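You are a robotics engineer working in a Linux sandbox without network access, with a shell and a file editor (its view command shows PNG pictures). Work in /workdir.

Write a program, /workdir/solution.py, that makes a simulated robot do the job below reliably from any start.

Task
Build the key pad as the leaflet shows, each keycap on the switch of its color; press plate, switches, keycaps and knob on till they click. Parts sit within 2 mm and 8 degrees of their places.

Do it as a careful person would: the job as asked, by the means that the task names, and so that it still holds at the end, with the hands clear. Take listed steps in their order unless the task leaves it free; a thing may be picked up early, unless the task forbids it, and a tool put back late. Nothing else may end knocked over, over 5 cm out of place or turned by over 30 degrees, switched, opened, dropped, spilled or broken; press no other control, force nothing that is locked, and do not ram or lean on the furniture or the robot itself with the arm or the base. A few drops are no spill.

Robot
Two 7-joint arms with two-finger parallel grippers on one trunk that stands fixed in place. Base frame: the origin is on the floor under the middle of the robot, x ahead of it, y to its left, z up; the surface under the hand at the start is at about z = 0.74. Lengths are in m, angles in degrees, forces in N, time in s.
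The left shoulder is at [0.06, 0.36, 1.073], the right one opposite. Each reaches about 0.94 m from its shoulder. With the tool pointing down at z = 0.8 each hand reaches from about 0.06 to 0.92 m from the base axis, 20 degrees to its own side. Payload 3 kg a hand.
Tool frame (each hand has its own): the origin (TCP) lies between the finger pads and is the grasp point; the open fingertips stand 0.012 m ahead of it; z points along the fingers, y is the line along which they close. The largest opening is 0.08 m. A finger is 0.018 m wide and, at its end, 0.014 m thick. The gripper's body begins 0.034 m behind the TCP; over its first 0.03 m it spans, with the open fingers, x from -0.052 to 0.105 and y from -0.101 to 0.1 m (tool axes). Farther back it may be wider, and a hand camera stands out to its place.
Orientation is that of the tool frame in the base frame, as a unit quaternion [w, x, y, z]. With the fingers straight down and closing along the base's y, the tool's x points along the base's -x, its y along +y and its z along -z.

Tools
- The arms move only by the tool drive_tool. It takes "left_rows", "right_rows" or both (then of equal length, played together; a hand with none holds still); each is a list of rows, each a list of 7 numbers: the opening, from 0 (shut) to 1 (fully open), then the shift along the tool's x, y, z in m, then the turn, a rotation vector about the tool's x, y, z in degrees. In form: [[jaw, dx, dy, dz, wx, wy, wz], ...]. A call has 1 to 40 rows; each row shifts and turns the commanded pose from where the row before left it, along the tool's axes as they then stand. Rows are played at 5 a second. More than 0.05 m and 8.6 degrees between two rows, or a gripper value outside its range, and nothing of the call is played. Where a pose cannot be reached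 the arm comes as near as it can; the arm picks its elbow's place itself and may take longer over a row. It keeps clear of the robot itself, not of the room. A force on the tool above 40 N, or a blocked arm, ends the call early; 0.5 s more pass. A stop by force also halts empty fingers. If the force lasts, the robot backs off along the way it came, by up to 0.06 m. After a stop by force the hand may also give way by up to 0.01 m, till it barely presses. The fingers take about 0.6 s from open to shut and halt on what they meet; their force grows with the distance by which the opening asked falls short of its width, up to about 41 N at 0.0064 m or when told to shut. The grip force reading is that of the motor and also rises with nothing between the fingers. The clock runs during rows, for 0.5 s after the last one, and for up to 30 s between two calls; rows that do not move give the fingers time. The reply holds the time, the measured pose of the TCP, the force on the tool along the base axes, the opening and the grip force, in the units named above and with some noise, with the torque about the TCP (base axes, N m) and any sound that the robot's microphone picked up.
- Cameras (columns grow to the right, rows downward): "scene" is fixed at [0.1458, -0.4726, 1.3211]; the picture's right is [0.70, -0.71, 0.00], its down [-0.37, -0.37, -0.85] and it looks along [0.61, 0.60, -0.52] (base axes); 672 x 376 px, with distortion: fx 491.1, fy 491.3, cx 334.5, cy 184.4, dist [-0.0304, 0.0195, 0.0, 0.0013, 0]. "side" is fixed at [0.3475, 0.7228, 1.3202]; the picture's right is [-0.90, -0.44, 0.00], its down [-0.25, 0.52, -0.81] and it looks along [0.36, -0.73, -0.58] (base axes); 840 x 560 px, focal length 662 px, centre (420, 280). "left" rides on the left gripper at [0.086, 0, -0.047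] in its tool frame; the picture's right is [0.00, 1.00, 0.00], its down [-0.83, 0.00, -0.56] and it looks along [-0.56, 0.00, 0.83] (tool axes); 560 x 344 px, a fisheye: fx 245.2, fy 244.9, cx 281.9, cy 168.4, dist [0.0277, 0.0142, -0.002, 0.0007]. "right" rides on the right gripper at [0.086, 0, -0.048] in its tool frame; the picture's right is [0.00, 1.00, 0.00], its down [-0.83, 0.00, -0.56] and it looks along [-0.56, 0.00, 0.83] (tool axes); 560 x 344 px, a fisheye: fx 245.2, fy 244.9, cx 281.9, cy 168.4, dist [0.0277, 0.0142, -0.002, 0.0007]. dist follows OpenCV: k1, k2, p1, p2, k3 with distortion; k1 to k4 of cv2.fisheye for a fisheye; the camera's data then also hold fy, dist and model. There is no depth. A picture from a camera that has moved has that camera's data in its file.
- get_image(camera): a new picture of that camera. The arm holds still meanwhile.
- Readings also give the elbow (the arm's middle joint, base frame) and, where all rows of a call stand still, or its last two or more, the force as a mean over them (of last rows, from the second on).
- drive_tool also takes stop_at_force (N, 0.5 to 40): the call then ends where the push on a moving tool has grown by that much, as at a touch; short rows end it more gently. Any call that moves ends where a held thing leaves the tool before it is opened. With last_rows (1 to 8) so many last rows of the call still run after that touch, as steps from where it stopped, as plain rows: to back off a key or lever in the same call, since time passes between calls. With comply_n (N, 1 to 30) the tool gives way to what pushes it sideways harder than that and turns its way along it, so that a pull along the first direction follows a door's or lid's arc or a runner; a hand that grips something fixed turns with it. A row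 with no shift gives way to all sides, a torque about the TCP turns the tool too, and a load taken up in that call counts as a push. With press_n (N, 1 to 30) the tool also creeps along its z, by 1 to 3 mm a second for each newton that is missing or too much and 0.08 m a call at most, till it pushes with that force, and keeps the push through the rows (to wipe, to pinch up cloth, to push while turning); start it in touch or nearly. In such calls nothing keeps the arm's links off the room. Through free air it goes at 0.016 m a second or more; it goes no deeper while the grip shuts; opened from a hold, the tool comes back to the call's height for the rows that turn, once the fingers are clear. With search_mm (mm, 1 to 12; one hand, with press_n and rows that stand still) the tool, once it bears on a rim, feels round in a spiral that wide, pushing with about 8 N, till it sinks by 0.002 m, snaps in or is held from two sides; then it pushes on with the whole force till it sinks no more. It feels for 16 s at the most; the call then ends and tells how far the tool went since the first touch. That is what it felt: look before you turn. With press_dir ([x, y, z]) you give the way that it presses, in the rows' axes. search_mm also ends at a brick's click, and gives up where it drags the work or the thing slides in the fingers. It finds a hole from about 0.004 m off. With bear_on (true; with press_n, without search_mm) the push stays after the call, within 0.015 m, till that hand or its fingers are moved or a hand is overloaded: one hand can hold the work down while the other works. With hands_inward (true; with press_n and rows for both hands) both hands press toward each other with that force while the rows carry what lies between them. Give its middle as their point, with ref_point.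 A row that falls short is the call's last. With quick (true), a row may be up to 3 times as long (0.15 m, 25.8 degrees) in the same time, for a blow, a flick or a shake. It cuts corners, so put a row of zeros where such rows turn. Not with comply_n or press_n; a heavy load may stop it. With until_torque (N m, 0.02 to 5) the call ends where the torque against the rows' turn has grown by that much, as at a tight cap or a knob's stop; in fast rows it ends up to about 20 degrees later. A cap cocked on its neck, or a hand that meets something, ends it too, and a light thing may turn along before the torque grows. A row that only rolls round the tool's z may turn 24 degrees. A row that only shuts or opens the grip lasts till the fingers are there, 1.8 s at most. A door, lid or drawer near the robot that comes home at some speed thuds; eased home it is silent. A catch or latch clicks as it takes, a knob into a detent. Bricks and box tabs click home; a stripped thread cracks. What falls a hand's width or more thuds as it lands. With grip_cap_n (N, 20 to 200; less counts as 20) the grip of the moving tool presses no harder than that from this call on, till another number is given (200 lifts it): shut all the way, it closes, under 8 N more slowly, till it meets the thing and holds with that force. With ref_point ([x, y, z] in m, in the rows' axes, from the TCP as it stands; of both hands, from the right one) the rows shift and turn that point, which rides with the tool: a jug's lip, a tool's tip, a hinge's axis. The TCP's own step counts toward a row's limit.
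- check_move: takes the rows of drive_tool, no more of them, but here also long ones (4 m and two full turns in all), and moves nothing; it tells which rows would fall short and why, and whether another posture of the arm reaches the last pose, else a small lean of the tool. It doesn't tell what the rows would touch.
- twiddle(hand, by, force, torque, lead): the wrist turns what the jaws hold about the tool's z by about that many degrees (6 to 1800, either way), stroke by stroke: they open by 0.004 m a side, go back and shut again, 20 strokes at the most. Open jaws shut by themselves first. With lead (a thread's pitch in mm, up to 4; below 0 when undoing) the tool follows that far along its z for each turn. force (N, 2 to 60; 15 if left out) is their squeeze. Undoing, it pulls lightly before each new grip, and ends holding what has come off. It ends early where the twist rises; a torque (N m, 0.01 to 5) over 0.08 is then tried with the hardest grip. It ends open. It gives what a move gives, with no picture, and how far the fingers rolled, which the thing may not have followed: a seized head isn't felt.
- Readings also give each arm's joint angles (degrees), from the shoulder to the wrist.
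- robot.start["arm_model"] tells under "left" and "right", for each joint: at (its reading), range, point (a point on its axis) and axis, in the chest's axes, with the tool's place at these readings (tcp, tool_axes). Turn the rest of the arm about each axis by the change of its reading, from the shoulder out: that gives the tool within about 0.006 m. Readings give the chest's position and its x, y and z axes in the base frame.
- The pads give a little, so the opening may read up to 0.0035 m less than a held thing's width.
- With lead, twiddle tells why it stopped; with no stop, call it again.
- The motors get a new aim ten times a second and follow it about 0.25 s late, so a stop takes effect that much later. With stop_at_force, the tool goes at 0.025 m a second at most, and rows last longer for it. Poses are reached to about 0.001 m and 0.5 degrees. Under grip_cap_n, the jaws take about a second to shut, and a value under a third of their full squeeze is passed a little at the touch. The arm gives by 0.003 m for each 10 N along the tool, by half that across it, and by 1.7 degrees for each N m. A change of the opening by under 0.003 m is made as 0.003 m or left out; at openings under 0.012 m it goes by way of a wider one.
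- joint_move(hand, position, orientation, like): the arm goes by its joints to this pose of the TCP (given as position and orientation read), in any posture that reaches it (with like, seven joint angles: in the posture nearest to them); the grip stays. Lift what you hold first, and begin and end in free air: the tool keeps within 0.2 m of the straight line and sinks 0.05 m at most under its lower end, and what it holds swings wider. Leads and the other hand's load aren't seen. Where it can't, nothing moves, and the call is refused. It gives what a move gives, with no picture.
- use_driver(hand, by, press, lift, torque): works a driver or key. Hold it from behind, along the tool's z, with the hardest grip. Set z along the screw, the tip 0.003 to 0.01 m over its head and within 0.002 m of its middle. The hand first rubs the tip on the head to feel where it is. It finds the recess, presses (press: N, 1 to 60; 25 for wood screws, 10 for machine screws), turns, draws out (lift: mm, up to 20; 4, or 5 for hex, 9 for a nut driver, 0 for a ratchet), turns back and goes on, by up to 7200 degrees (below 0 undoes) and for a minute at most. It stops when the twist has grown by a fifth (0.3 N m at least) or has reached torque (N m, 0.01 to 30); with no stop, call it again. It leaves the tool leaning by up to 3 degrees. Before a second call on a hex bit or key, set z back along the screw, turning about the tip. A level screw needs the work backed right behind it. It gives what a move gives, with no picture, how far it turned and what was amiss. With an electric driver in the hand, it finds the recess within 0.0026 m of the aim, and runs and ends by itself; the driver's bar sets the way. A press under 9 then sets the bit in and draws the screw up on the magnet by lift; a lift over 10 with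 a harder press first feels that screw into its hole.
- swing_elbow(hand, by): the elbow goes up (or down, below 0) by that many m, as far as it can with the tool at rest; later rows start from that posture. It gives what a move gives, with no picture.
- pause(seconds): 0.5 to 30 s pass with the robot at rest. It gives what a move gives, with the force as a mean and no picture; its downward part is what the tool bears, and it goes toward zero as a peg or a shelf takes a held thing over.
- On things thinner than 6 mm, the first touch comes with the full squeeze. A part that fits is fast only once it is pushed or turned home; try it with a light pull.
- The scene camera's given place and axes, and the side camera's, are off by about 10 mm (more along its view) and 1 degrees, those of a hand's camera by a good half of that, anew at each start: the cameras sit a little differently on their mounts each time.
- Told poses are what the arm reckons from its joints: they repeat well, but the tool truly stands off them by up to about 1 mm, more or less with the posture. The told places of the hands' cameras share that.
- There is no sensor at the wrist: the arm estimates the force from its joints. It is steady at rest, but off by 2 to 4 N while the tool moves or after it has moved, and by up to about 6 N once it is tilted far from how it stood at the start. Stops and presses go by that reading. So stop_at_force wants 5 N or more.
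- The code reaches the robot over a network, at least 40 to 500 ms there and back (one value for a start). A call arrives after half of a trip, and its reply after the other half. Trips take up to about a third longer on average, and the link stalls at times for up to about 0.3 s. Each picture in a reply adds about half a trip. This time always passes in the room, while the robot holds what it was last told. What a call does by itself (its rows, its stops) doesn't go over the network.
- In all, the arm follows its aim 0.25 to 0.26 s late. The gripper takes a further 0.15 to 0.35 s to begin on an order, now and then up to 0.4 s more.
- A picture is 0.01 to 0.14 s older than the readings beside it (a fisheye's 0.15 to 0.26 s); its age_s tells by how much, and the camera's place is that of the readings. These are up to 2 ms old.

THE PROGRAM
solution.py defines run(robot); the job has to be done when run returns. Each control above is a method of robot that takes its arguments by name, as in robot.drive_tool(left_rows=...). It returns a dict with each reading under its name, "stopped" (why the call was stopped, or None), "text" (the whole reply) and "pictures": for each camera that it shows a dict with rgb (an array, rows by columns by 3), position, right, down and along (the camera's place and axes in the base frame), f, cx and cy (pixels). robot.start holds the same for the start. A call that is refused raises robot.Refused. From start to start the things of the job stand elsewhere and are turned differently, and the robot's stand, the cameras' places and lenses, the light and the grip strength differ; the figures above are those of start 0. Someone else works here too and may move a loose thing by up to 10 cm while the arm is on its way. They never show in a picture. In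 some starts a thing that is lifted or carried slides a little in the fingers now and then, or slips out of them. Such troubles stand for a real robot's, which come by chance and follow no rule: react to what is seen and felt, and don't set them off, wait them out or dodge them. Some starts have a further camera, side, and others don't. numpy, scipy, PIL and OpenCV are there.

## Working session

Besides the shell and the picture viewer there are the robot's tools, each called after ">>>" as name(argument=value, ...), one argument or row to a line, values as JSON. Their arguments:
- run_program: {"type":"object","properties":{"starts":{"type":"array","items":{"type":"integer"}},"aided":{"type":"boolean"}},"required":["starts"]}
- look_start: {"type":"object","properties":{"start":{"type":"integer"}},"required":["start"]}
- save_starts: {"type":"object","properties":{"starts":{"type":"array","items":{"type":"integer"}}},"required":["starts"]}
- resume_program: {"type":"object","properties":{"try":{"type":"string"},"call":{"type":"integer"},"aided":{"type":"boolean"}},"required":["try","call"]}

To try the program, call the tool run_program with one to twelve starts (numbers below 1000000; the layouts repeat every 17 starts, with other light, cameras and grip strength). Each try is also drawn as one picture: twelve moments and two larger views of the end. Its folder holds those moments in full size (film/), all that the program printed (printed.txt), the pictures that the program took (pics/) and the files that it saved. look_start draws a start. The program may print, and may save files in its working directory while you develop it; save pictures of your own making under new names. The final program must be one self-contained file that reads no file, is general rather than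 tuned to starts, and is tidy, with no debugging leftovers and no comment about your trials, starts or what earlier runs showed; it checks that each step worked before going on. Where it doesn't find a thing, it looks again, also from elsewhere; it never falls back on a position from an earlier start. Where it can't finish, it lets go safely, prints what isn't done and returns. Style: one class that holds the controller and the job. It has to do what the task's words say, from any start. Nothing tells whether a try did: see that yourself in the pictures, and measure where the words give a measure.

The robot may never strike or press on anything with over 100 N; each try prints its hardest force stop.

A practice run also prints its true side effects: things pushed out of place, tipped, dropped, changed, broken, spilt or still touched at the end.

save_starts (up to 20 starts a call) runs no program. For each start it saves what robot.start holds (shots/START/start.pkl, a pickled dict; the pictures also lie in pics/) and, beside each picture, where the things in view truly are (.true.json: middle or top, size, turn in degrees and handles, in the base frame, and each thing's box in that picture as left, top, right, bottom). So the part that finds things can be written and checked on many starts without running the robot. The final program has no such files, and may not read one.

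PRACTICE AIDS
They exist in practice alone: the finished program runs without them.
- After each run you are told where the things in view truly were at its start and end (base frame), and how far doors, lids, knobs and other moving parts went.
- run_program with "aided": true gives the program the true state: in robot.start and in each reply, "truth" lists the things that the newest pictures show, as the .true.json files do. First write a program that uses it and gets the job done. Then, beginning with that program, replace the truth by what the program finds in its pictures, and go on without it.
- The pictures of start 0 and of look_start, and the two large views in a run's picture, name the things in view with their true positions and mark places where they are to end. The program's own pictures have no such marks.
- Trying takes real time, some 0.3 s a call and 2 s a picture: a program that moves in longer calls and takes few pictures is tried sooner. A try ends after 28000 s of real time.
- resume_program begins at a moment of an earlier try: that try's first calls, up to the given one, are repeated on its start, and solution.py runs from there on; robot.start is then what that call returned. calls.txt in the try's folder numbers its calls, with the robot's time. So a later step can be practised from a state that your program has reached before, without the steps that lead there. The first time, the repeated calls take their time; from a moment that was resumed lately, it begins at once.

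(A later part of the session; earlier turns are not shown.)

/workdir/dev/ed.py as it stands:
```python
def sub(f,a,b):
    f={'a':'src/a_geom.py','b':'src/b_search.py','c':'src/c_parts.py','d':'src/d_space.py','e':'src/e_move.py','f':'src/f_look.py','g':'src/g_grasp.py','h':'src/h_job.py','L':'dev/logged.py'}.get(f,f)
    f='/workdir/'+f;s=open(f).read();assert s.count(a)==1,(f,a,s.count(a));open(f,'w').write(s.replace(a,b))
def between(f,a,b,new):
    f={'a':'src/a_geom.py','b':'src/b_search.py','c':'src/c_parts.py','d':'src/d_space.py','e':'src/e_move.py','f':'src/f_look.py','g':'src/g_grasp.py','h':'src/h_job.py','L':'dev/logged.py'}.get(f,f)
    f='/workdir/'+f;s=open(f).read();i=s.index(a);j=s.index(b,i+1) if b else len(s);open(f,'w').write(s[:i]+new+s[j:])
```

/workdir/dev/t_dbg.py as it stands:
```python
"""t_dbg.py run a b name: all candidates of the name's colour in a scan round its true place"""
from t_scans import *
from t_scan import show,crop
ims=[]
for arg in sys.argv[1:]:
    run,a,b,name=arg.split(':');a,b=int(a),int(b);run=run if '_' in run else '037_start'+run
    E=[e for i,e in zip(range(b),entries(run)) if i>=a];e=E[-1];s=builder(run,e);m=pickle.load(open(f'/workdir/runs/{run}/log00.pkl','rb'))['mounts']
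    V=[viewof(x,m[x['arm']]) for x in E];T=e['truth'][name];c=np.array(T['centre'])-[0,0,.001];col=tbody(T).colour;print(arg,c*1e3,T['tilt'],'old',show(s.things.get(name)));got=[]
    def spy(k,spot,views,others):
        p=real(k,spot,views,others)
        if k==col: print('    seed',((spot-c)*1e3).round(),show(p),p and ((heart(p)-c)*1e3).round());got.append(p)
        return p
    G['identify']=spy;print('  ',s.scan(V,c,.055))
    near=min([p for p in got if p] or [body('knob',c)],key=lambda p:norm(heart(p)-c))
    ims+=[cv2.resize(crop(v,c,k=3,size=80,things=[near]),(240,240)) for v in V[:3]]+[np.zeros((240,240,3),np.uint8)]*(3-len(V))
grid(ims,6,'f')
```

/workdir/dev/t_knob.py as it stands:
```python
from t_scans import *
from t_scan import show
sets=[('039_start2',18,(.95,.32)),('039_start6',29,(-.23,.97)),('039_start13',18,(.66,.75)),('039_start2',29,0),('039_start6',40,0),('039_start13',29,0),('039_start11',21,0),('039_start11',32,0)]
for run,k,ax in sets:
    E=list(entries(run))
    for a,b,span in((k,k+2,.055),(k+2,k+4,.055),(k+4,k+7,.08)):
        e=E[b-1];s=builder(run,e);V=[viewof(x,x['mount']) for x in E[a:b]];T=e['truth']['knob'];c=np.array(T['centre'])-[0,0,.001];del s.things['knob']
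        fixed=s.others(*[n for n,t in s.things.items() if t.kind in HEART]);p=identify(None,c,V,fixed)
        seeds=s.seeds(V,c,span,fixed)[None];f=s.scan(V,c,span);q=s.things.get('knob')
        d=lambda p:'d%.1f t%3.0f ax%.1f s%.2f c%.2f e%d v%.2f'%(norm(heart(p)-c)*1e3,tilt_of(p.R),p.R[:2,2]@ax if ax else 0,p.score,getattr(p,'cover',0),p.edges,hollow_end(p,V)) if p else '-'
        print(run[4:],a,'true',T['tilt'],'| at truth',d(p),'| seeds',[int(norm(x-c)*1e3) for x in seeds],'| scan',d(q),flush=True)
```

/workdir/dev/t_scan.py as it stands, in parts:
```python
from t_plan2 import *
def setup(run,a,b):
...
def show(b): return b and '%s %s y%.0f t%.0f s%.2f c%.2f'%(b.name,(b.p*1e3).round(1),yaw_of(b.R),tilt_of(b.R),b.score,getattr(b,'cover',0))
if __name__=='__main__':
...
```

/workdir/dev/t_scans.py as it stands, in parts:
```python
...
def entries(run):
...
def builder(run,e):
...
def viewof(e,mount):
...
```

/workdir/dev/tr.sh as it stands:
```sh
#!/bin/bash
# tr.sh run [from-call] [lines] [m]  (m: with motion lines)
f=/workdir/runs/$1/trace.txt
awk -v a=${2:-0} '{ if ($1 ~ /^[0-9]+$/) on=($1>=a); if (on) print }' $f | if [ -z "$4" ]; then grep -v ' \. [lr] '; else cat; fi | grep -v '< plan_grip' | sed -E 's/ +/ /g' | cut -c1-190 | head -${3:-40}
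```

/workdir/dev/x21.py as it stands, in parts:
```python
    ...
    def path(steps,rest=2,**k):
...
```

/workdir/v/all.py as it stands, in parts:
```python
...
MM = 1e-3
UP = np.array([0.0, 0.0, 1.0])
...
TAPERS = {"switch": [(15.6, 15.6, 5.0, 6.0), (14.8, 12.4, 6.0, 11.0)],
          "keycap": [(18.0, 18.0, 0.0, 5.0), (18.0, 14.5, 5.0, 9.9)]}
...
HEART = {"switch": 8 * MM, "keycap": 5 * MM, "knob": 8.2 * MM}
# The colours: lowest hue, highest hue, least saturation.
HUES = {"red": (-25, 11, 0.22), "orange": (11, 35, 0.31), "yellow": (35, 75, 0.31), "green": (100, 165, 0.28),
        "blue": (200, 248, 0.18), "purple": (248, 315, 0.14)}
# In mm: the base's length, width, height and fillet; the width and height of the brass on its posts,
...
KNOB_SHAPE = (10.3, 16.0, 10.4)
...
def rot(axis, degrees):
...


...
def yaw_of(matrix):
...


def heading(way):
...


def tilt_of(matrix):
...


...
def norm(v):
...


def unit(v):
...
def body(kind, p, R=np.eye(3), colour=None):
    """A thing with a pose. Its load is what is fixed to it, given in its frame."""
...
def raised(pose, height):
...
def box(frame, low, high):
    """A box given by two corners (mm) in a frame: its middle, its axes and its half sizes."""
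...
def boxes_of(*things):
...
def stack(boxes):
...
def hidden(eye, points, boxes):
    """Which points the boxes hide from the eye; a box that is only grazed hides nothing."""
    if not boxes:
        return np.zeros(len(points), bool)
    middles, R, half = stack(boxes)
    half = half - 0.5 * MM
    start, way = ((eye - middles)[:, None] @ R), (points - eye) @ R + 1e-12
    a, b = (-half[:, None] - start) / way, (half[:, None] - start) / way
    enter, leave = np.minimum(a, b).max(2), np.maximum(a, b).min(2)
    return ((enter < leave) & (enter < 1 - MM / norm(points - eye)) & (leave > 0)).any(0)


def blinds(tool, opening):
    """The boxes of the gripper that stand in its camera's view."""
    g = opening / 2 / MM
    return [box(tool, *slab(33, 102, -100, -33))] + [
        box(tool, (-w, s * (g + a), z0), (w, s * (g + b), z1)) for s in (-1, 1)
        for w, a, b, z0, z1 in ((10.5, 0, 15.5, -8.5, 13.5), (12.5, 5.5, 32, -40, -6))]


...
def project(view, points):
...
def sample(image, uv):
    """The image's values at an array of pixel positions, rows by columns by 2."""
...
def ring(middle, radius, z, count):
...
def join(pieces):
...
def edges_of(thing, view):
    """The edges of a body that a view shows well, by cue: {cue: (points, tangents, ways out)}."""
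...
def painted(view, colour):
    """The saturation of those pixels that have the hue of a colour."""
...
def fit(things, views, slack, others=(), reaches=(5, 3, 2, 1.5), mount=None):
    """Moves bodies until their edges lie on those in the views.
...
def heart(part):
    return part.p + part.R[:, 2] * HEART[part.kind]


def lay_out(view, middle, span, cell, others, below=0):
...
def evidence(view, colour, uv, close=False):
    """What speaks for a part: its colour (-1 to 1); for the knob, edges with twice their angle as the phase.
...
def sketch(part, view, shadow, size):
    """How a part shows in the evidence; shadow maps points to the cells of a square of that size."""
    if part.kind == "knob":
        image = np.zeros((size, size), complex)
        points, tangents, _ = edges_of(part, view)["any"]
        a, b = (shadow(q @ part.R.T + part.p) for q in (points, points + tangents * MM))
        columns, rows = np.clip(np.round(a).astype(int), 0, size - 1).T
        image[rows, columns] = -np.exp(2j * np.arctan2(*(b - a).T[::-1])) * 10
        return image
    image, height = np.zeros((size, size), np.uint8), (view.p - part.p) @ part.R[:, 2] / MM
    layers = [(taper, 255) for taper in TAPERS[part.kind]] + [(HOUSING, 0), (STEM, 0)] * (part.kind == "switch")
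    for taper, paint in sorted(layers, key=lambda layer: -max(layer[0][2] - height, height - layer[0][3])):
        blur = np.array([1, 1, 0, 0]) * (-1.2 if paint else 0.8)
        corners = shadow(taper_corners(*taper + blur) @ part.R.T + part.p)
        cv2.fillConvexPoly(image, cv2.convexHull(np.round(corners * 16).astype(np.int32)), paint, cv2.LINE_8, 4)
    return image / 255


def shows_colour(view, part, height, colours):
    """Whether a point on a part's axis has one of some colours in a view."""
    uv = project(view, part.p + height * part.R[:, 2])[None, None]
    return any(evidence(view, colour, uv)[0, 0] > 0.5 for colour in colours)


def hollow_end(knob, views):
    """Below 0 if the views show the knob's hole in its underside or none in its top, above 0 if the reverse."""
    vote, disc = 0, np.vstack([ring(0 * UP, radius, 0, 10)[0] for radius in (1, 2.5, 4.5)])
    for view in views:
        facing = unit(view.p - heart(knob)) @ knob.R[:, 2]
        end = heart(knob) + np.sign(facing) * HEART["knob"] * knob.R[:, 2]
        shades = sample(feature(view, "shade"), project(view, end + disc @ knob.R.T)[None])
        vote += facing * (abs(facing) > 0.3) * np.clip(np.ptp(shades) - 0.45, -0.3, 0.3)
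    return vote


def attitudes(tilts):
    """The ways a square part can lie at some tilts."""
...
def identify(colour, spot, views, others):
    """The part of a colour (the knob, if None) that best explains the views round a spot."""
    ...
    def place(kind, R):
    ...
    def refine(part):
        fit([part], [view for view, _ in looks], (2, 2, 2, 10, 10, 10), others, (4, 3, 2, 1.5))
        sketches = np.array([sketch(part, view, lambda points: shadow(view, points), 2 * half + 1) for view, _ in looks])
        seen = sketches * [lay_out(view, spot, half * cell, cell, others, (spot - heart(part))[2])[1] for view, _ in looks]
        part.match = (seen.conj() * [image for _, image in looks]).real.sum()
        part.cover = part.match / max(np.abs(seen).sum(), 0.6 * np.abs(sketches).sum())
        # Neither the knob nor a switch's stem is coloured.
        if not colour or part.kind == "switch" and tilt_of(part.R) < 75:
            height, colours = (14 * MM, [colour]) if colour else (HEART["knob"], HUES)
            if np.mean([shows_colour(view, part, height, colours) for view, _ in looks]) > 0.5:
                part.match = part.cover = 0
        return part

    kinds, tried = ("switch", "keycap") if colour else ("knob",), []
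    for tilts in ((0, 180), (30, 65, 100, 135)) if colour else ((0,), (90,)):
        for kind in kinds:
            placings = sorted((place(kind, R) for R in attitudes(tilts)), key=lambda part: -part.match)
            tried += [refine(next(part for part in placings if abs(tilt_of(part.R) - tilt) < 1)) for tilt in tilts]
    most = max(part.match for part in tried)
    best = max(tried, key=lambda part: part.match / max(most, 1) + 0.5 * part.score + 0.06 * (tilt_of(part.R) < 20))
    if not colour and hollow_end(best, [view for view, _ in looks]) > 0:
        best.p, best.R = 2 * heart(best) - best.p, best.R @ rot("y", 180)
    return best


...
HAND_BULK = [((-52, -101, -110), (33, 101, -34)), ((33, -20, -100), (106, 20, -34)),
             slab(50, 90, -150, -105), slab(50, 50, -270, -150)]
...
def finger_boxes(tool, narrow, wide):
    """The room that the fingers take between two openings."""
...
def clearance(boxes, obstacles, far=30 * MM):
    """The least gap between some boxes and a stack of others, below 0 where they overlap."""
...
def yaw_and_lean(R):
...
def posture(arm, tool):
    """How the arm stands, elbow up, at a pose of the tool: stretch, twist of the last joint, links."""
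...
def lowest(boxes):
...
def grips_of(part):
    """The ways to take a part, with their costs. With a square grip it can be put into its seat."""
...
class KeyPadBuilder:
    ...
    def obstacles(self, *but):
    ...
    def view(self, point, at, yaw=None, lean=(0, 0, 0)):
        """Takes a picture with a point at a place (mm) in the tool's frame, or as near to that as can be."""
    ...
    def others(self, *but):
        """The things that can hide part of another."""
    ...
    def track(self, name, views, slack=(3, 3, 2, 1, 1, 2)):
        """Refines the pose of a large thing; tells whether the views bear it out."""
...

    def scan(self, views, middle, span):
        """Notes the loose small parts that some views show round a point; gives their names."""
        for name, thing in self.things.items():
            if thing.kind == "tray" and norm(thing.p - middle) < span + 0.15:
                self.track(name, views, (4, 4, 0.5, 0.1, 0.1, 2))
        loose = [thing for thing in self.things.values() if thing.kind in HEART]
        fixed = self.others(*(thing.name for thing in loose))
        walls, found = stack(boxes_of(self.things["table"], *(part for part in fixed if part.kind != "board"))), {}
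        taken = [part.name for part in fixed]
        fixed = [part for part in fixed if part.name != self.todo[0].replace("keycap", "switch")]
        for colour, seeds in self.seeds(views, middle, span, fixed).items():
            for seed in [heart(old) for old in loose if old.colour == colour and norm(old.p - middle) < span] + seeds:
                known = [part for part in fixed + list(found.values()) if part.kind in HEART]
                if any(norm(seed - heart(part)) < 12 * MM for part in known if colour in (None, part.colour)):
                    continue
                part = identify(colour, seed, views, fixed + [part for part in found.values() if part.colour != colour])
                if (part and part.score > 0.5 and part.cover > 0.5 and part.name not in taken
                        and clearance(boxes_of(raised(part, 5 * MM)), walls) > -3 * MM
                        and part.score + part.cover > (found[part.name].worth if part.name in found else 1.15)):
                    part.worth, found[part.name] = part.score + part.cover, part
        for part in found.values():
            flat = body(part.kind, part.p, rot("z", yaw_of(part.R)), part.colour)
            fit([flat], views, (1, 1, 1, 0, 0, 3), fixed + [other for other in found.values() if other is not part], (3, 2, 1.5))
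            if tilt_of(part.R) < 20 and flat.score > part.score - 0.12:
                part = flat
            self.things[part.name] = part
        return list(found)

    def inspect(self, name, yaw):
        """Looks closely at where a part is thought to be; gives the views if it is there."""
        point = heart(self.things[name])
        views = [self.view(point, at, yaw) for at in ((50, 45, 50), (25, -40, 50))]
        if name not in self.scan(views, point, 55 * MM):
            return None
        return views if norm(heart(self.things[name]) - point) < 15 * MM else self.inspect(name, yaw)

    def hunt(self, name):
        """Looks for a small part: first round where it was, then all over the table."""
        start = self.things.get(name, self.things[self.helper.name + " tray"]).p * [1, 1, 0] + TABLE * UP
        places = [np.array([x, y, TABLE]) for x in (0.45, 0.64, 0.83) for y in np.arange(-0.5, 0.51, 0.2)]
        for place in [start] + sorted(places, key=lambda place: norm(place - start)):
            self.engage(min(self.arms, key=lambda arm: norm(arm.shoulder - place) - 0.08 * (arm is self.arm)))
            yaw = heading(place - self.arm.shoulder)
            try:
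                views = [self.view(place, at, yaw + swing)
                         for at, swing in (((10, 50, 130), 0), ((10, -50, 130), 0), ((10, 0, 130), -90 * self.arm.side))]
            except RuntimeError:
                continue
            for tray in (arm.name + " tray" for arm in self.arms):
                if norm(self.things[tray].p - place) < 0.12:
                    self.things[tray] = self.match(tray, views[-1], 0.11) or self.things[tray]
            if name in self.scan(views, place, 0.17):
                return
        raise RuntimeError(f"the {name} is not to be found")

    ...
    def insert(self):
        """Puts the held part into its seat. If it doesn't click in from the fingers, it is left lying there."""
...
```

View /workdir/v/f.png

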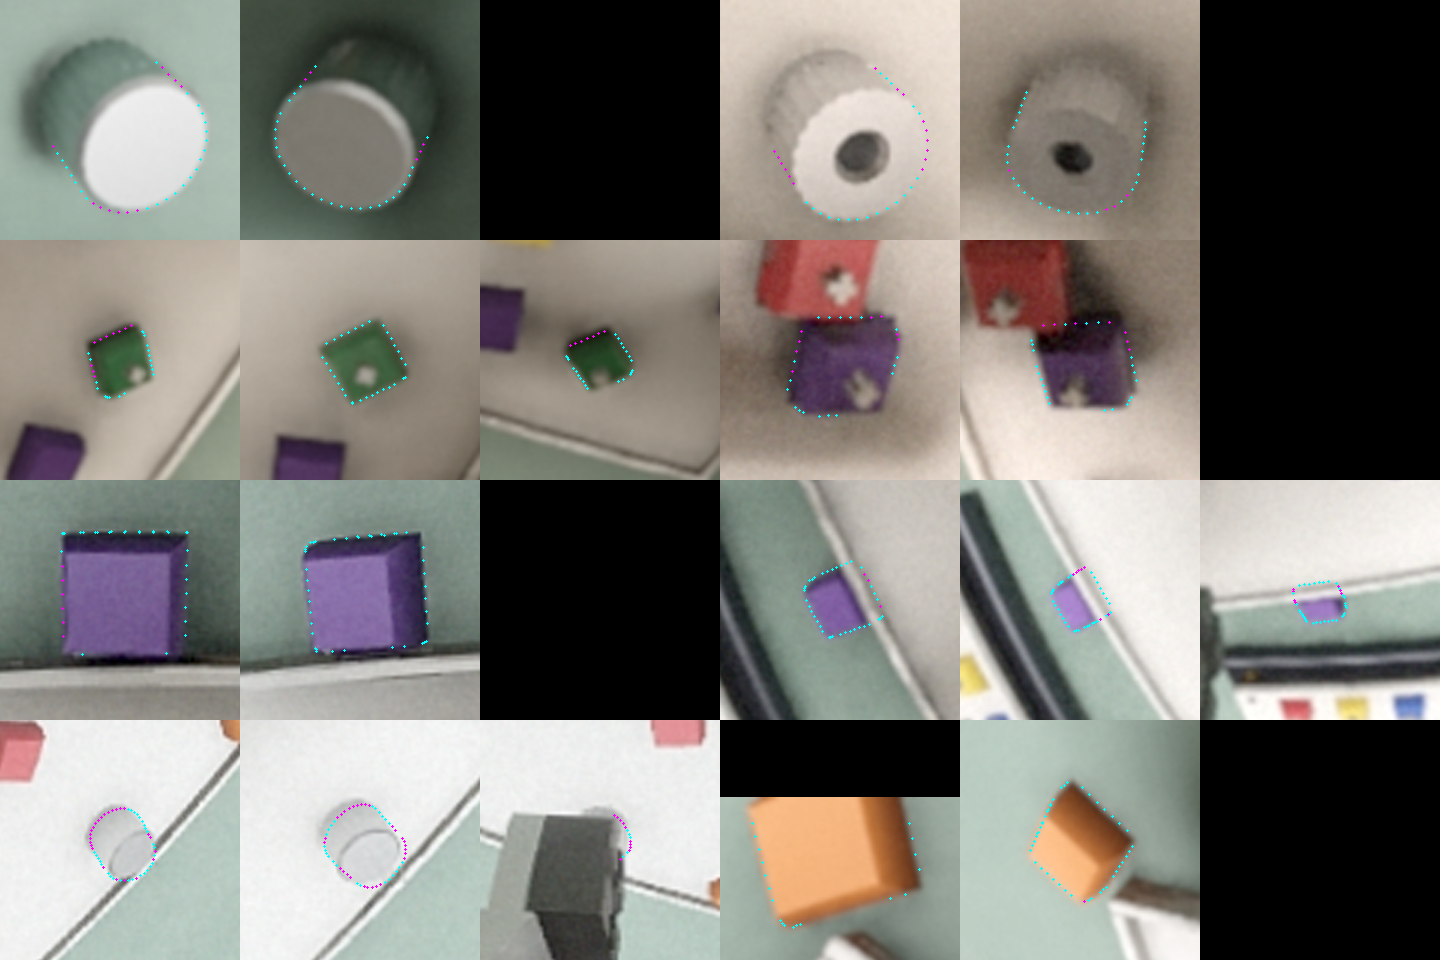

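```bash
cd /workdir; pkill -f t_scans; python3 - <<'E'
import sys;sys.path.insert(0,'dev')
from ed import *
sub('a','"green": (100, 165, 0.28)','"green": (85, 165, 0.28)')
sub('a','"purple": (248, 315, 0.14)','"purple": (248, 330, 0.14)')
sub('c','''        points, tangents, _ = edges_of(part, view)["any"]
''','''        points, tangents, _ = edges_of(part, view)["any"]
        if tilt_of(part.R) % 135 > 45:
            flutes, out = join([ring(0 * UP, KNOB_SHAPE[2], z, 24) for z in (5.5, 11)])
            flutes = flutes[out @ unit((view.p - part.p) @ part.R) > 0.5]
            points, tangents = np.vstack([points, flutes]), np.vstack([tangents, np.tile(UP, (len(flutes), 1))])
''')
sub('c','''def hollow_end(''','''def in_line(part, point, views):
    """Whether most views show a part in line with a point."""
    return np.mean([hidden(view.p, (2 * point - view.p)[None], boxes_of(part))[0] for view in views]) > 0.5


def hollow_end(''')
between('f','    def scan(','    def inspect(','''    def is_likely(self, part, fixed):
        """Whether a small part fits its views well enough and lies on something, not in it."""
        knob, lying = part.kind == "knob", tilt_of(part.R) % 135 > 45
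        if part.score < 0.5 or part.cover < 0.3 + 0.2 * knob or knob and lying and self.todo[0] != "knob":
            return False
        walls = stack(boxes_of(self.things["table"], *(other for other in fixed if other.kind != "board" or lying)))
        return (part.name not in [other.name for other in fixed] and clearance(boxes_of(raised(part, 5 * MM)), walls) > -3 * MM
                and clearance(boxes_of(part), self.obstacles(part.name)) < 6 * MM)

    def scan(self, views, middle, span):
        """Notes the loose small parts that some views show round a point; gives their names."""
        for name, thing in self.things.items():
            if thing.kind == "tray" and norm(thing.p - middle) < span + 0.15:
                self.track(name, views, (4, 4, 0.5, 0.1, 0.1, 2))
        loose = [thing for thing in self.things.values() if thing.kind in HEART]
        fixed, found = self.others(*(thing.name for thing in loose)), []
        # A keycap may hide its own switch.
        shown = [part for part in fixed if part.kind != "switch" or self.todo[0] != f"{part.colour} keycap"]
        for colour, seeds in self.seeds(views, middle, span, shown).items():
            for seed in [heart(old) for old in loose if old.colour == colour and norm(old.p - middle) < span] + seeds:
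                sure = [part for part in shown if part.kind in HEART] + [part for part in found if part.worth > 1.4]
                if any(in_line(part, seed, views) for part in sure if colour in (None, part.colour)):
                    continue
                part = identify(colour, seed, views, shown + [other for other in found if other.colour != colour])
                if part and part.worth > 1.05 and part.name not in [other.name for other in fixed] and self.is_likely(part, shown):
                    rivals = [other.name for other in found if other.name == part.name or other.colour == colour
                              and (in_line(other, heart(part), views) or in_line(part, heart(other), views))]
                    if all(other.worth < part.worth for other in found if other.name in rivals):
                        found = [other for other in found if other.name not in rivals] + [part]
        for old in loose:
            if any(norm(heart(old) - heart(part)) < 12 * MM for part in found):
                del self.things[old.name]
        for part in found:
            flat = body(part.kind, part.p, rot("z", yaw_of(part.R)), part.colour)
            fit([flat], views, (1, 1, 1, 0, 0, 3), shown + [other for other in found if other is not part], (3, 2, 1.5))
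            self.things[part.name] = flat if tilt_of(part.R) < 20 and flat.score > part.score - 0.12 else part
        return [part.name for part in found]

''')
sub('f','''        return (part.name not in [other.name for other in fixed] and clearance(''','''        return (clearance(''')
sub('c','''        best.p, best.R = 2 * heart(best) - best.p, best.R @ rot("y", 180)
''','''        best.p, best.R = 2 * heart(best) - best.p, best.R @ rot("y", 180)
    best.worth = best.score + best.cover
''')
sub('dev/t_knob.py',"del s.things['knob']","s.things=dict(s.things);del s.things['knob']")
E
cd dev; export OMP_NUM_THREADS=1 OPENBLAS_NUM_THREADS=1; (python3 t_scans.py sa 037_start1 037_start3 037_start10 037_start14 > /workdir/v/sa.txt 2>&1 &) ; sleep 3; python3 t_knob.py | cut -c1-170;  python3 t_scans.py sb 037_start9 037_start0 ; cat /workdir/v/sa.txt
```

```text
start2 18 true 88 | at truth d1.6 t 85 ax-1.0 s0.48 c0.51 e50 v-0.03 | seeds [6, 63] | scan -
start2 20 true 88 | at truth d1.6 t 88 ax-1.0 s0.95 c0.50 e99 v-0.16 | seeds [9] | scan -
start2 22 true 88 | at truth d1.8 t 92 ax-1.0 s0.79 c0.61 e124 v-0.16 | seeds [4, 77] | scan d1.8 t 92 ax-1.0 s0.79 c0.60 e124 v-0.16
start6 29 true 89 | at truth d1.7 t 85 ax-1.0 s0.91 c0.70 e95 v-0.04 | seeds [6, 40] | scan d1.7 t 85 ax-1.0 s0.89 c0.70 e93 v-0.04
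start6 31 true 89 | at truth d0.8 t 85 ax-1.0 s0.97 c0.78 e101 v-0.17 | seeds [43, 5] | scan d0.9 t 84 ax-1.0 s0.96 c0.77 e100 v-0.17
start6 33 true 89 | at truth d1.3 t 90 ax-1.0 s0.76 c0.54 e119 v0.00 | seeds [4, 40] | scan d1.3 t 90 ax-1.0 s0.76 c0.54 e119 v0.00
start13 18 true 90 | at truth d0.9 t 86 ax-1.0 s0.79 c0.70 e82 v-0.09 | seeds [1, 25, 8] | scan d0.9 t 85 ax-1.0 s0.77 c0.69 e80 v-0.10
start13 20 true 90 | at truth d0.8 t 87 ax-1.0 s0.70 c0.76 e73 v-0.02 | seeds [1, 9, 48, 41, 50, 49, 50] | scan d0.8 t 87 ax-1.0 s0.71 c0.78 e74 v-0.04
start13 22 true 90 | at truth d2.0 t 91 ax1.0 s0.69 c0.52 e106 v0.00 | seeds [1, 7, 17, 72] | scan d2.0 t 91 ax1.0 s0.71 c0.56 e110 v0.00
start2 29 true 180 | at truth d2.2 t177 ax0.0 s0.72 c0.58 e48 v-0.48 | seeds [2] | scan d2.2 t177 ax0.0 s0.67 c0.58 e45 v-0.48
start2 31 true 180 | at truth d3.0 t 91 ax0.0 s0.45 c0.41 e37 v-0.19 | seeds [3] | scan -
start2 33 true 180 | at truth d2.3 t172 ax0.0 s0.94 c0.68 e94 v-0.73 | seeds [2] | scan d2.4 t172 ax0.0 s0.93 c0.65 e93 v-0.73
start6 40 true 180 | at truth d6.5 t 88 ax0.0 s0.41 c0.40 e27 v-0.16 | seeds [3, 33] | scan -
start6 42 true 180 | at truth d1.7 t 94 ax0.0 s0.56 c0.46 e52 v-0.04 | seeds [3, 39] | scan -
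start6 44 true 180 | at truth d2.2 t172 ax0.0 s0.81 c0.48 e84 v-0.85 | seeds [1, 6, 14, 86, 35, 92, 85] | scan d2.2 t172 ax0.0 s0.81 c0.50 e83 v-0.85
start13 29 true 90 | at truth d0.7 t 85 ax0.0 s0.72 c0.67 e75 v-0.15 | seeds [1, 23, 57, 10, 44, 33, 56] | scan d0.7 t 86 ax0.0 s0.73 c0.67 e76 v-0.13
start13 31 true 90 | at truth d1.0 t 94 ax0.0 s0.66 c0.66 e69 v-0.10 | seeds [2, 9, 40, 19, 32, 52] | scan d0.5 t 95 ax0.0 s0.75 c0.68 e78 v-0.20
start13 33 true 90 | at truth d1.9 t 99 ax0.0 s0.53 c0.53 e82 v-0.15 | seeds [1, 7, 103, 73] | scan d1.9 t 99 ax0.0 s0.56 c0.54 e88 v-0.15
start11 21 true 0 | at truth d1.3 t  4 ax0.0 s0.82 c0.87 e56 v-0.49 | seeds [3, 13, 50, 61, 39, 40, 28, 52] | scan d1.1 t  0 ax0.0 s0.76 c0.00 e51 v-0.48
start11 23 true 0 | at truth d2.2 t 99 ax0.0 s0.48 c0.55 e50 v-0.36 | seeds [3, 12, 21, 33, 35, 57, 47, 37] | scan -
start11 25 true 0 | at truth d0.8 t  5 ax0.0 s0.68 c0.85 e69 v-0.78 | seeds [3, 10, 62, 62, 63, 68, 19, 54] | scan d0.5 t  0 ax0.0 s0.66 c0.00 e68 v-0.79
start11 32 true 0 | at truth d0.6 t  5 ax0.0 s0.78 c0.84 e53 v-0.46 | seeds [3, 12, 23, 38, 38, 48, 43] | scan -
start11 34 true 0 | at truth d1.0 t  1 ax0.0 s0.66 c0.82 e46 v-0.53 | seeds [3, 40, 20, 11, 30, 42, 57, 53] | scan d0.9 t  0 ax0.0 s0.71 c0.00 e50 v-0.53
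start11 36 true 0 | at truth d1.6 t  6 ax0.0 s0.55 c0.90 e57 v-0.85 | seeds [2, 10, 19, 30, 82, 58, 76, 57] | scan d0.4 t  0 ax0.0 s0.49 c0.00 e51 v-0.86
037_start9 28 31 red switch   missed ['blue keycap', 'knob']  
037_start9 42 44 blue switch     tilt ['green keycap']
037_start9 58 66 None   missed ['knob']  
037_start9 75 77 orange switch ghost ['purple switch']    
037_start9 117 119 green keycap     tilt ['purple keycap']
037_start9 done 26 222s
037_start0 25 33 None   missed ['knob']  
037_start0 33 36 red switch ghost ['purple switch'] missed ['yellow switch', 'orange switch']  
037_start0 61 64 purple switch ghost ['purple switch']    
037_start0 80 82 red keycap ghost ['yellow keycap']    
037_start0 112 114 green keycap     tilt ['knob']
Still running in the background as job /tmp/bash_jobs.1000/93e7b86f4c4c (pid 4593).
```

```bash
cd /workdir; cat v/sa.txt; pkill -f t_scans; python3 - <<'E'
import sys;sys.path.insert(0,'dev')
from ed import *
between('c','    kinds, tried = ','    if not colour and hollow_end','''    def merit(part):
        explained = part.match / max(1, *(other.match for other in tried)) if colour else part.cover / 2
        return explained + 0.5 * part.score + 0.06 * (tilt_of(part.R) < 20)

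    tried = []
    for tilts in ((0, 180), (30, 65, 100, 135)) if colour else ((0,), (90,)):
        for kind in TAPERS if colour else ["knob"]:
            placings = sorted((place(kind, R) for R in attitudes(tilts)), key=lambda part: -part.match)
            tried += [refine(next(part for part in placings if abs(tilt_of(part.R) - tilt) < 1)) for tilt in tilts]
        best = max(tried, key=merit)
        if best.score > 0.85 and best.cover > 0.8:
            break
''')
E
cd dev;  python3 t_knob.py | cut -c1-170 | grep -- 'scan -'; python3 t_dbg.py '0:33:36:yellow switch' '0:33:36:orange switch' '0:61:64:purple switch' '0:33:36:purple switch' '0:80:82:yellow keycap' '9:28:31:blue keycap' '9:75:77:purple switch' 039_start11:32:34:knob
```

```text
037_start1 25 28 red switch   missed ['knob']  
037_start1 32 40 None     tilt ['purple keycap']
037_start1 80 83 orange switch ghost ['purple switch'] missed ['knob']  
037_start1 done 21 214s
037_start3 37 45 None   missed ['knob']  
037_start3 61 64 blue switch     tilt ['red keycap']
037_start3 done 30 185s
037_start10 25 28 red switch   missed ['knob'] tilt ['purple switch']
037_start10 80 83 purple switch   missed ['purple switch']  
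037_start10 83 86 purple switch ghost ['orange keycap'] missed ['knob']  
start2 18 true 88 | at truth d4.3 t175 ax-0.0 s0.52 c0.41 e35 v-0.51 | seeds [6, 63] | scan -
start2 20 true 88 | at truth d1.6 t 88 ax-1.0 s0.95 c0.50 e99 v-0.16 | seeds [9] | scan -
start6 40 true 180 | at truth d1.7 t178 ax0.0 s0.73 c0.44 e49 v-0.50 | seeds [3, 33] | scan -
0:33:36:yellow switch [737. -28. 751.] 0 old yellow switch [735.7 -28.  743.9] y-26 t0 s0.72 c0.00
    seed [-1. -0.  1.] yellow keycap [734.8 -29.  744. ] y52 t24 s0.62 c0.50 [-1.  1. -2.]
    seed [-1.  0. -2.] yellow keycap [734.8 -28.8 744.1] y52 t22 s0.58 c0.49 [-2.  1. -2.]
    seed [-5. -5.  6.] yellow keycap [734.6 -29.3 744.6] y50 t23 s0.63 c0.49 [-2.  1. -2.]
   ['red keycap', 'orange keycap', 'yellow keycap']
0:33:36:orange switch [684. -37. 751.] 0 old orange switch [682.8 -37.1 743.8] y-4 t0 s0.72 c0.00
    seed [-1. -0.  1.] orange keycap [683.3 -33.  748.9] y82 t140 s0.51 c0.62 [-1.  1. -6.]
    seed [-1.  0. -2.] orange keycap [682.3 -39.5 745.5] y69 t26 s0.55 c0.50 [-2. -0. -1.]
    seed [-3. -4.  6.] orange keycap [683.1 -37.1 755.5] y81 t155 s0.57 c0.47 [-1. -2. -0.]
   ['red switch', 'orange keycap', 'yellow keycap', 'green switch']
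0:61:64:purple switch [ 574. -118.  747.] 0 old None
    seed [ 3. -1.  2.] None None
    seed [ 8. -4. 10.] None None
   ['knob']
0:33:36:purple switch [ 574. -118.  747.] 0 old None
    seed [ 3. -3.  2.] None None
    seed [ 8. -4. 10.] None None
   ['knob']
0:80:82:yellow keycap [ 762. -125.  748.] 0 old yellow keycap [ 761.1 -124.6  743.8] y0 t0 s1.00 c0.00
    seed [-1.  0.  1.] yellow keycap [ 762.3 -124.4  743.5] y-1 t2 s1.00 c0.93 [0. 1. 0.]
    seed [-8. 13.  1.] None None
    seed [-16.  21.   9.] yellow keycap [ 747.9 -110.2  756.7] y48 t21 s0.41 c0.55 [-12.  15.  13.]
    seed [-14.   0.   1.] yellow keycap [ 757.  -120.9  747.7] y-8 t11 s0.73 c0.85 [-4.  5.  5.]
    seed [-3. -3.  9.] None None
    seed [-22.   8.   9.] yellow keycap [ 745.2 -112.9  757.7] y73 t22 s0.51 c0.45 [-15.  13.  14.]
   ['yellow keycap', 'purple keycap']
9:28:31:blue keycap [638. -63. 748.] 0 old None
    seed [4. 1. 2.] None None
    seed [ 5.  1. 10.] None None
    seed [-9.  0.  2.] None None
   ['red keycap']
9:75:77:purple switch [745.  70. 751.] 0 old purple switch [745.6  70.4 743.9] y52 t0 s0.62 c0.00
    seed [1. 0. 1.] purple switch [745.2  69.1 744. ] y52 t2 s0.78 c0.90 [ 0. -1.  1.]
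    seed [ 6. 12. -1.] purple keycap [747.7  74.8 741.1] y64 t21 s0.48 c0.38 [ 3.  6. -5.]
   ['orange keycap', 'yellow keycap', 'purple switch', 'knob']
039_start11:32:34:knob [755. -38. 747.] 0 old knob [755.  -38.  738.8] y0 t0 s0.00 c0.00
    seed [0. 0. 0.] knob [754.5 -38.3 739.3] y28 t5 s0.78 c0.84 [ 0. -0.  0.]
    seed [-14.  -1.  19.] knob [735.3 -39.2 777.2] y-105 t173 s0.39 c0.48 [-19.  -1.  22.]
    seed [-25.  -3.  29.] knob [731.3 -38.3 782.9] y-166 t176 s0.31 c0.39 [-24.  -1.  28.]
    seed [-16. -21.  29.] knob [740.9 -61.1 789.3] y-135 t177 s0.26 c0.34 [-14. -23.  34.]
    seed [-44.   6.  19.] knob [713.1 -29.7 773.5] y-150 t175 s0.31 c0.24 [-42.   8.  18.]
    seed [-42.   6.  11.] knob [717.5 -30.3 749. ] y75 t3 s0.26 c0.26 [-37.   8.  10.]
   ['green keycap', 'knob']
```

View /workdir/v/f.png

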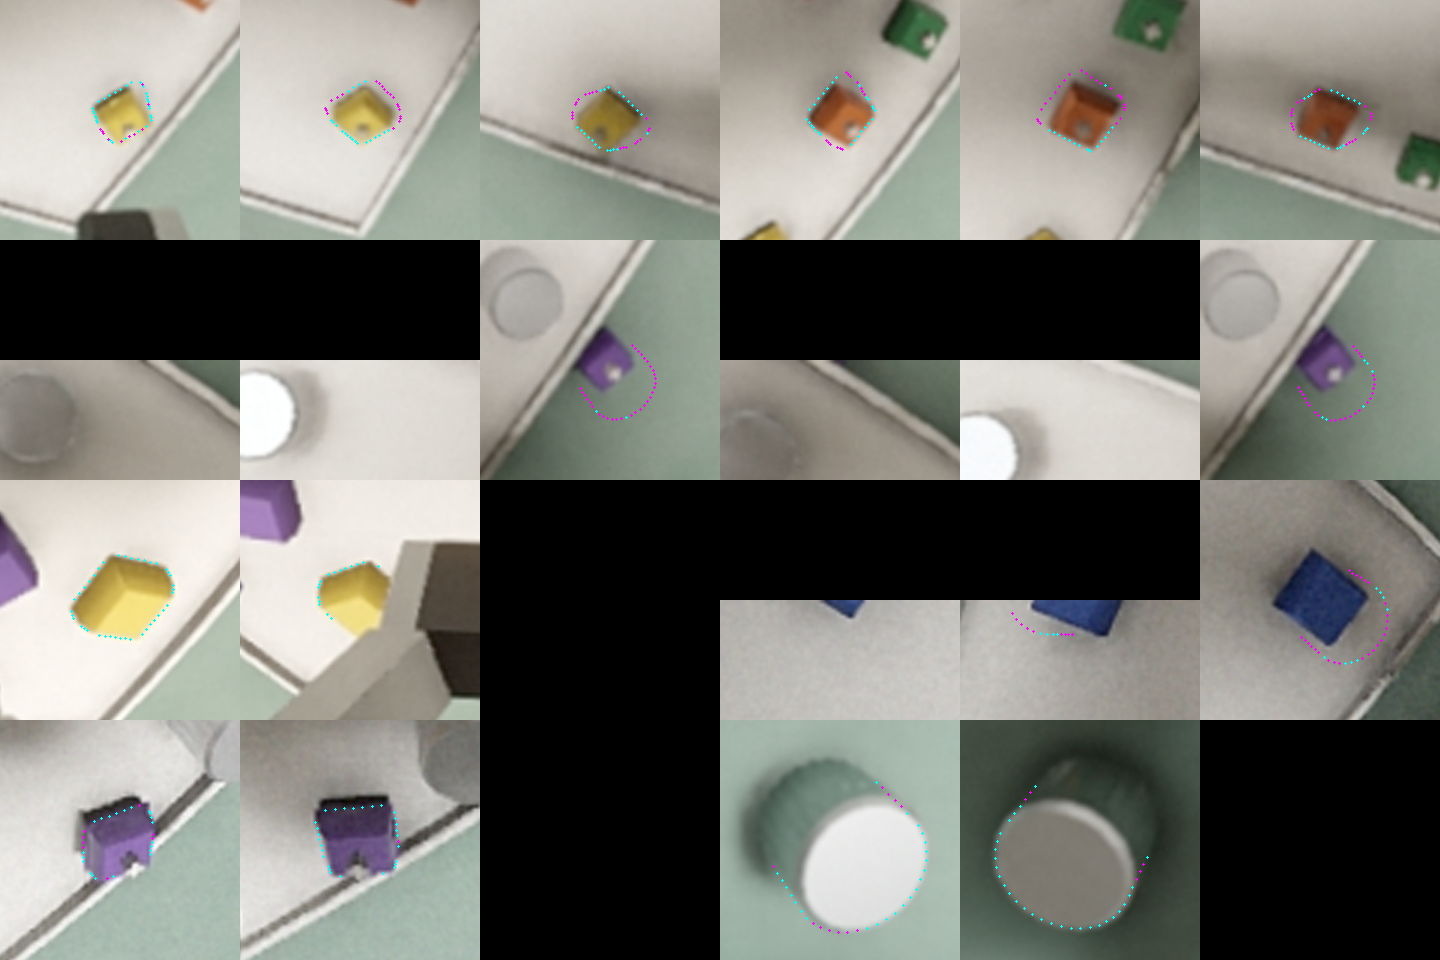

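```bash
cd /workdir; python3 - <<'E'
import sys;sys.path.insert(0,'dev')
from ed import *
between('c','def shows_colour(','def in_line(','''def is_bare(part, view):
    """Whether a view shows the knob's body, or a switch's stem, without the colour of the other parts."""
    if part.kind == "knob":
        return all(evidence(view, colour, project(view, heart(part))[None, None])[0, 0] < 0.5 for colour in HUES)
    stem, top = (sample(painted(view, part.colour), project(view, ring(0 * UP, *circle, 8)[0] @ part.R.T + part.p)[None])
                 for circle in ((1, 14), (5, 11)))
    return stem.min() < 0.8 * np.median(top)


''')
between('c','''        # Neither the knob''','''        return part

''','''        if ((not colour or part.kind == "switch" and tilt_of(part.R) < 75)
                and np.mean([is_bare(part, view) for view, _ in looks]) < 0.5):
            part.match = part.cover = 0
''')
sub('f','part.cover < 0.3 + 0.2 * knob or','part.cover < 0.3 + 0.1 * knob or part.worth < 1.05 + 0.1 * knob or')
sub('f','if part and part.worth > 1.05 and part.name','if part and part.name')
between('f','''            yaw = heading(place - self.arm.shoulder)
            try:''','''            except RuntimeError''','''            yaw = heading(place - self.arm.shoulder) + self.chance.uniform(-15, 15)
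            try:
                views = [self.view(place, (-15, aside, 130), yaw + swing)
                         for aside, swing in ((50, 0), (-50, 0), (0, -90 * self.arm.side))]
''')
E
cd dev; cat > t_prof.py <<'E'
from t_scans import *
import cProfile,pstats
run='037_start0';E=[e for i,e in zip(range(82),entries(run))]
def go():
    for a,b,c,span in ((33,36,[.69,-.09,.74],.17),(80,82,None,.055),(57,59,None,.055)):
        e=E[b-1];s=builder(run,e);V=[viewof(x,x['mount']) for x in E[a:b]];t=time.time()
        print(s.scan(V,np.array(c or heart(s.things[s.todo[0]])),span),time.time()-t)
cProfile.run('go()','/workdir/v/prof');pstats.Stats('/workdir/v/prof').sort_stats('cumtime').print_stats(22)
E
OMP_NUM_THREADS=1 python3 t_prof.py | cut -c1-150
```

```text
['red keycap', 'red switch', 'orange keycap', 'orange switch', 'yellow keycap', 'yellow switch', 'green keycap', 'green switch', 'blue keycap', 'purpl
['yellow keycap', 'green keycap', 'purple keycap'] 3.276628255844116
['orange switch'] 12.271509408950806
Tue Dec 29 07:01:28 2026    /workdir/v/prof

         21416154 function calls (21393012 primitive calls) in 39.336 seconds

   Ordered by: cumulative time
   List reduced from 404 to 22 due to restriction <22>

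   ncalls  tottime  percall  cumtime  percall filename:lineno(function)
        1    0.000    0.000   39.336   39.336 {built-in method builtins.exec}
        1    0.001    0.001   39.336   39.336 <string>:1(<module>)
        1    0.001    0.001   39.335   39.335 /workdir/dev/t_prof.py:4(go)
        3    0.007    0.002   39.311   13.104 /workdir/v/all.py:1193(scan)
       60    0.021    0.000   37.248    0.621 /workdir/v/all.py:674(identify)
      468    0.050    0.000   21.963    0.047 /workdir/v/all.py:699(refine)
      487    1.004    0.002   15.512    0.032 /workdir/v/all.py:433(fit)
153664/131440    0.089    0.000   13.939    0.000 {built-in method builtins.sorted}
     8240    0.013    0.000   13.870    0.002 /workdir/v/all.py:717(<genexpr>)
     8064    0.271    0.000   13.857    0.002 /workdir/v/all.py:691(place)
     4327    0.255    0.000   11.584    0.003 /workdir/v/all.py:411(observe)
    18116    0.033    0.000    8.343    0.000 /workdir/v/all.py:599(correlate)
     1223    0.266    0.000    8.263    0.007 /workdir/v/all.py:570(lay_out)
    10210    1.553    0.000    7.437    0.001 /workdir/v/all.py:171(hidden)
   299956    6.550    0.000    6.550    0.000 {method 'reduce' of 'numpy.ufunc' objects}
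     5287    0.604    0.000    6.028    0.001 /workdir/v/all.py:294(edges_of)
    18764    0.775    0.000    4.740    0.000 /workdir/v/all.py:622(sketch)
```

```bash
cd /workdir; python3 - <<'E'
import sys;sys.path.insert(0,'dev')
from ed import *
between('a','''    middles, R, half = stack(boxes)
    half = half - 0.5''','def blinds(','''    middles, R, half = stack(boxes)
    half, R = half[..., None] - 0.5 * MM, R.transpose(0, 2, 1)
    start, way = R @ (eye - middles)[..., None], R @ (points - eye).T + 1e-12
    a, b = (-half - start) / way, (half - start) / way
    enter, leave = np.minimum(a, b).max(1), np.maximum(a, b).min(1)
    return ((enter < leave) & (enter < 1 - MM / norm(points - eye)) & (leave > 0)).any(0)


''')
between('c','''    tried = []
''','''        best = max(tried''','''    tried, most = [], 0
    for tilts in ((0, 180), (30, 65, 100, 135)) if colour else ((0,), (90,)):
        for kind in TAPERS if colour else ["knob"]:
            placings = sorted((place(kind, R) for R in attitudes(tilts)), key=lambda part: -part.match)
            most = max(most, placings[0].match * bool(colour))
            rough = [next(part for part in placings if abs(tilt_of(part.R) - tilt) < 1) for tilt in tilts]
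            tried += [refine(part) for part in rough if part.match > 0.6 * most or not tried]
''')
sub('c','most = max(most, placings[0].match * bool(colour))','most = max(most, placings[0].match * bool(colour))')
E
cd dev; export OMP_NUM_THREADS=1 OPENBLAS_NUM_THREADS=1; (python3 t_scans.py sa 037_start1 037_start3 037_start10 037_start14 037_start9 037_start0 037_start5 037_start12 > /workdir/v/sa.txt 2>&1 &) ; sleep 2; cat > t_far.py <<'E'
from t_scans import *
from t_scan import show
run='037_start1';E=list(entries(run));e=E[-1];s=builder(run,e);n='purple switch';part=s.things[n];print(show(part),e['truth'][n]['centre'],e['truth'][n]['tilt'],s.builder.name)
for k,t in s.things.items(): print('  ',k,(t.p*1e3).round(),round(yaw_of(t.R)))
ob=s.obstacles(n);around=s.obstacles(n,'table');out=[]
for g in grips_of(part):
    pose=body('tool',g.p,g.R)
    for arm in s.arms:
        st=posture(arm,pose)
        if st.stretch<.715:
            f=finger_boxes(pose,g.width-2*MM,g.span+3*MM)
            out.append((arm.name,round(st.stretch,3),round(st.twist),round(yaw_and_lean(g.R)[0]),round(180-tilt_of(g.R)),'hand %.0f'%(clearance([box(pose,*c) for c in HAND_BULK],ob)*1e3),'links',[round(clearance([l],ob)*1e3) for l in st.links],'fing %.1f low %.1f'%(clearance(f,around)*1e3,lowest(f)*1e3-740)))
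for o in sorted(out,key=lambda o:o[1])[:60:4]: print(o)
print([a.twist for a in s.arms])
E
python3 t_far.py; ../dev/tr.sh 037_start1 480 30
```

```text
purple switch [845.5  -4.7 751.5] y-12 t138 s0.93 c0.53 [0.841, -0.003, 0.747] 140 right
   table [  0.   0. 739.] 0
   leaflet [ 571. -113.  740.] 90
   left tray [710.  95. 739.] 0
   right tray [ 700. -328.  742.] 176
   plate [738. -82. 764.] -10
   red keycap [700.  83. 743.] 30
   orange keycap [631. 165. 743.] -20
   yellow keycap [638. 124. 742.] 0
   green keycap [638.  80. 742.] 0
   blue keycap [638.  36. 743.] 0
   purple keycap [730.  -6. 737.] -92
   knob [699. 153. 743.] 60
   purple switch [845.  -5. 751.] -12
('left', np.float64(0.687), -137, 170, 42, 'hand -24', 'links', [11, -39, 30], 'fing 3.2 low -2.9')
('left', np.float64(0.689), -137, 170, 42, 'hand -21', 'links', [12, -38, 30], 'fing 6.2 low -2.0')
('left', np.float64(0.691), -142, 170, 36, 'hand -17', 'links', [30, -38, 30], 'fing 5.1 low -1.5')
('left', np.float64(0.692), -138, 170, 42, 'hand -19', 'links', [14, -38, 30], 'fing 10.1 low -0.5')
('left', np.float64(0.693), -142, 170, 36, 'hand -17', 'links', [30, -39, 30], 'fing 5.1 low -2.8')
('left', np.float64(0.693), -138, 170, 42, 'hand -12', 'links', [21, -35, 30], 'fing 17.1 low 6.5')
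('left', np.float64(0.694), -138, 170, 42, 'hand -16', 'links', [16, -37, 30], 'fing 14.1 low 2.2')
('left', np.float64(0.695), -138, 170, 42, 'hand -13', 'links', [19, -36, 30], 'fing 17.1 low 5.3')
('left', np.float64(0.696), -138, 170, 42, 'hand -14', 'links', [18, -36, 30], 'fing 17.1 low 4.2')
('right', np.float64(0.697), 104, 170, 42, 'hand -21', 'links', [-7, -47, 7], 'fing 6.2 low -0.8')
('right', np.float64(0.698), 104, 170, 42, 'hand -21', 'links', [-9, -48, 4], 'fing 6.2 low -2.0')
('left', np.float64(0.699), -145, 170, 36, 'hand -7', 'links', [30, -39, 30], 'fing 18.8 low 6.7')
('right', np.float64(0.699), 105, 170, 42, 'hand -15', 'links', [-7, -46, 5], 'fing 12.1 low 3.2')
('right', np.float64(0.7), 114, 170, 36, 'hand -17', 'links', [-11, -47, 4], 'fing 5.1 low -1.5')
('right', np.float64(0.7), 106, 170, 42, 'hand -14', 'links', [-7, -45, 4], 'fing 14.1 low 4.5')
[array([-209.,  119.]), array([-119.,  209.])]
 482 90 1157 < push True (0.0s)
 484 90 1160 > take [purple switch]
 486 90 1167 > inspect [purple switch, -89.48]
 491 92 1176 < track left tray True <tray [709.97 95.35 740. ] y-0.1 t0.0 s0.98> (0.0s)
 491 92 1176 < scan 
 <purple switch [784.72 81.07 744.26] y-0.5 t0.0 s0.84> true [ 0.28 -0.07 -0.26] t0 (0.7s)
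 491 92 1176 < inspect (0.7s)
 491 92 1176 > pick [purple switch, <grip left sq0 c28.7 o23.6 [784.72 81.07 763.36] y-1 l0>, [<>, <>]]
 503 93 1201 < pick None <purple switch [ 0.59 -0. 19. ] y180.0 t180.0 s0.00> (0.1s)
 503 93 1201 > set_down []
 503 93 1201 < plan_drop <tool [708.59 37.99 763.62] y179.4 t180.0 s0.00> (0.4s)
 508 93 1213 > take [purple switch]
 509 93 1217 > inspect [purple switch, 89.43]
 513 95 1225 < track left tray True <tray [710.46 94.34 738.78] y-0.1 t0.0 s0.99> (0.0s)
 513 95 1225 < scan 
 <red keycap [699.45 83.14 742.79] y120.5 t0.0 s1.00> true [-0.45 0.86 1.21] t0
 <purple keycap [730.18 -5.94 738.3 ] y-2.3 t0.0 s0.81> true [-0.18 0.94 1.7 ] t0
 <purple switch [709.19 35.73 744. ] y0.5 t0.0 s0.75> true [ 0.81 2.27 -0. ] t0 (12.2s)
 513 95 1225 < inspect (12.3s)
 513 95 1225 > pick [purple switch, <grip right sq1 c0.7 o23.6 [709.19 35.73 763.1 ] y90 l0>, [<>, <>]]
 522 96 1254 < pick None <purple switch [-0.27 0. 19.2 ] y-90.0 t179.9 s0.00> (0.1s)
 522 96 1254 > insert []
 522 96 1254 > line_up []
 523 96 1258 ! line_up RuntimeError('the purple switch has slipped out of the fingers')
 523 96 1258 ! insert RuntimeError('the purple switch has slipped out of the fingers')
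 523 96 1258 > recover []
 523 96 1258 > take [purple switch]
 523 96 1258 > inspect [purple switch, 22.83]
 527 98 1264 < track left tray True <tray [710.58 94.38 738.78] y-0.1 t0.0 s1.00> (0.0s)
 527 98 1264 < scan 
```

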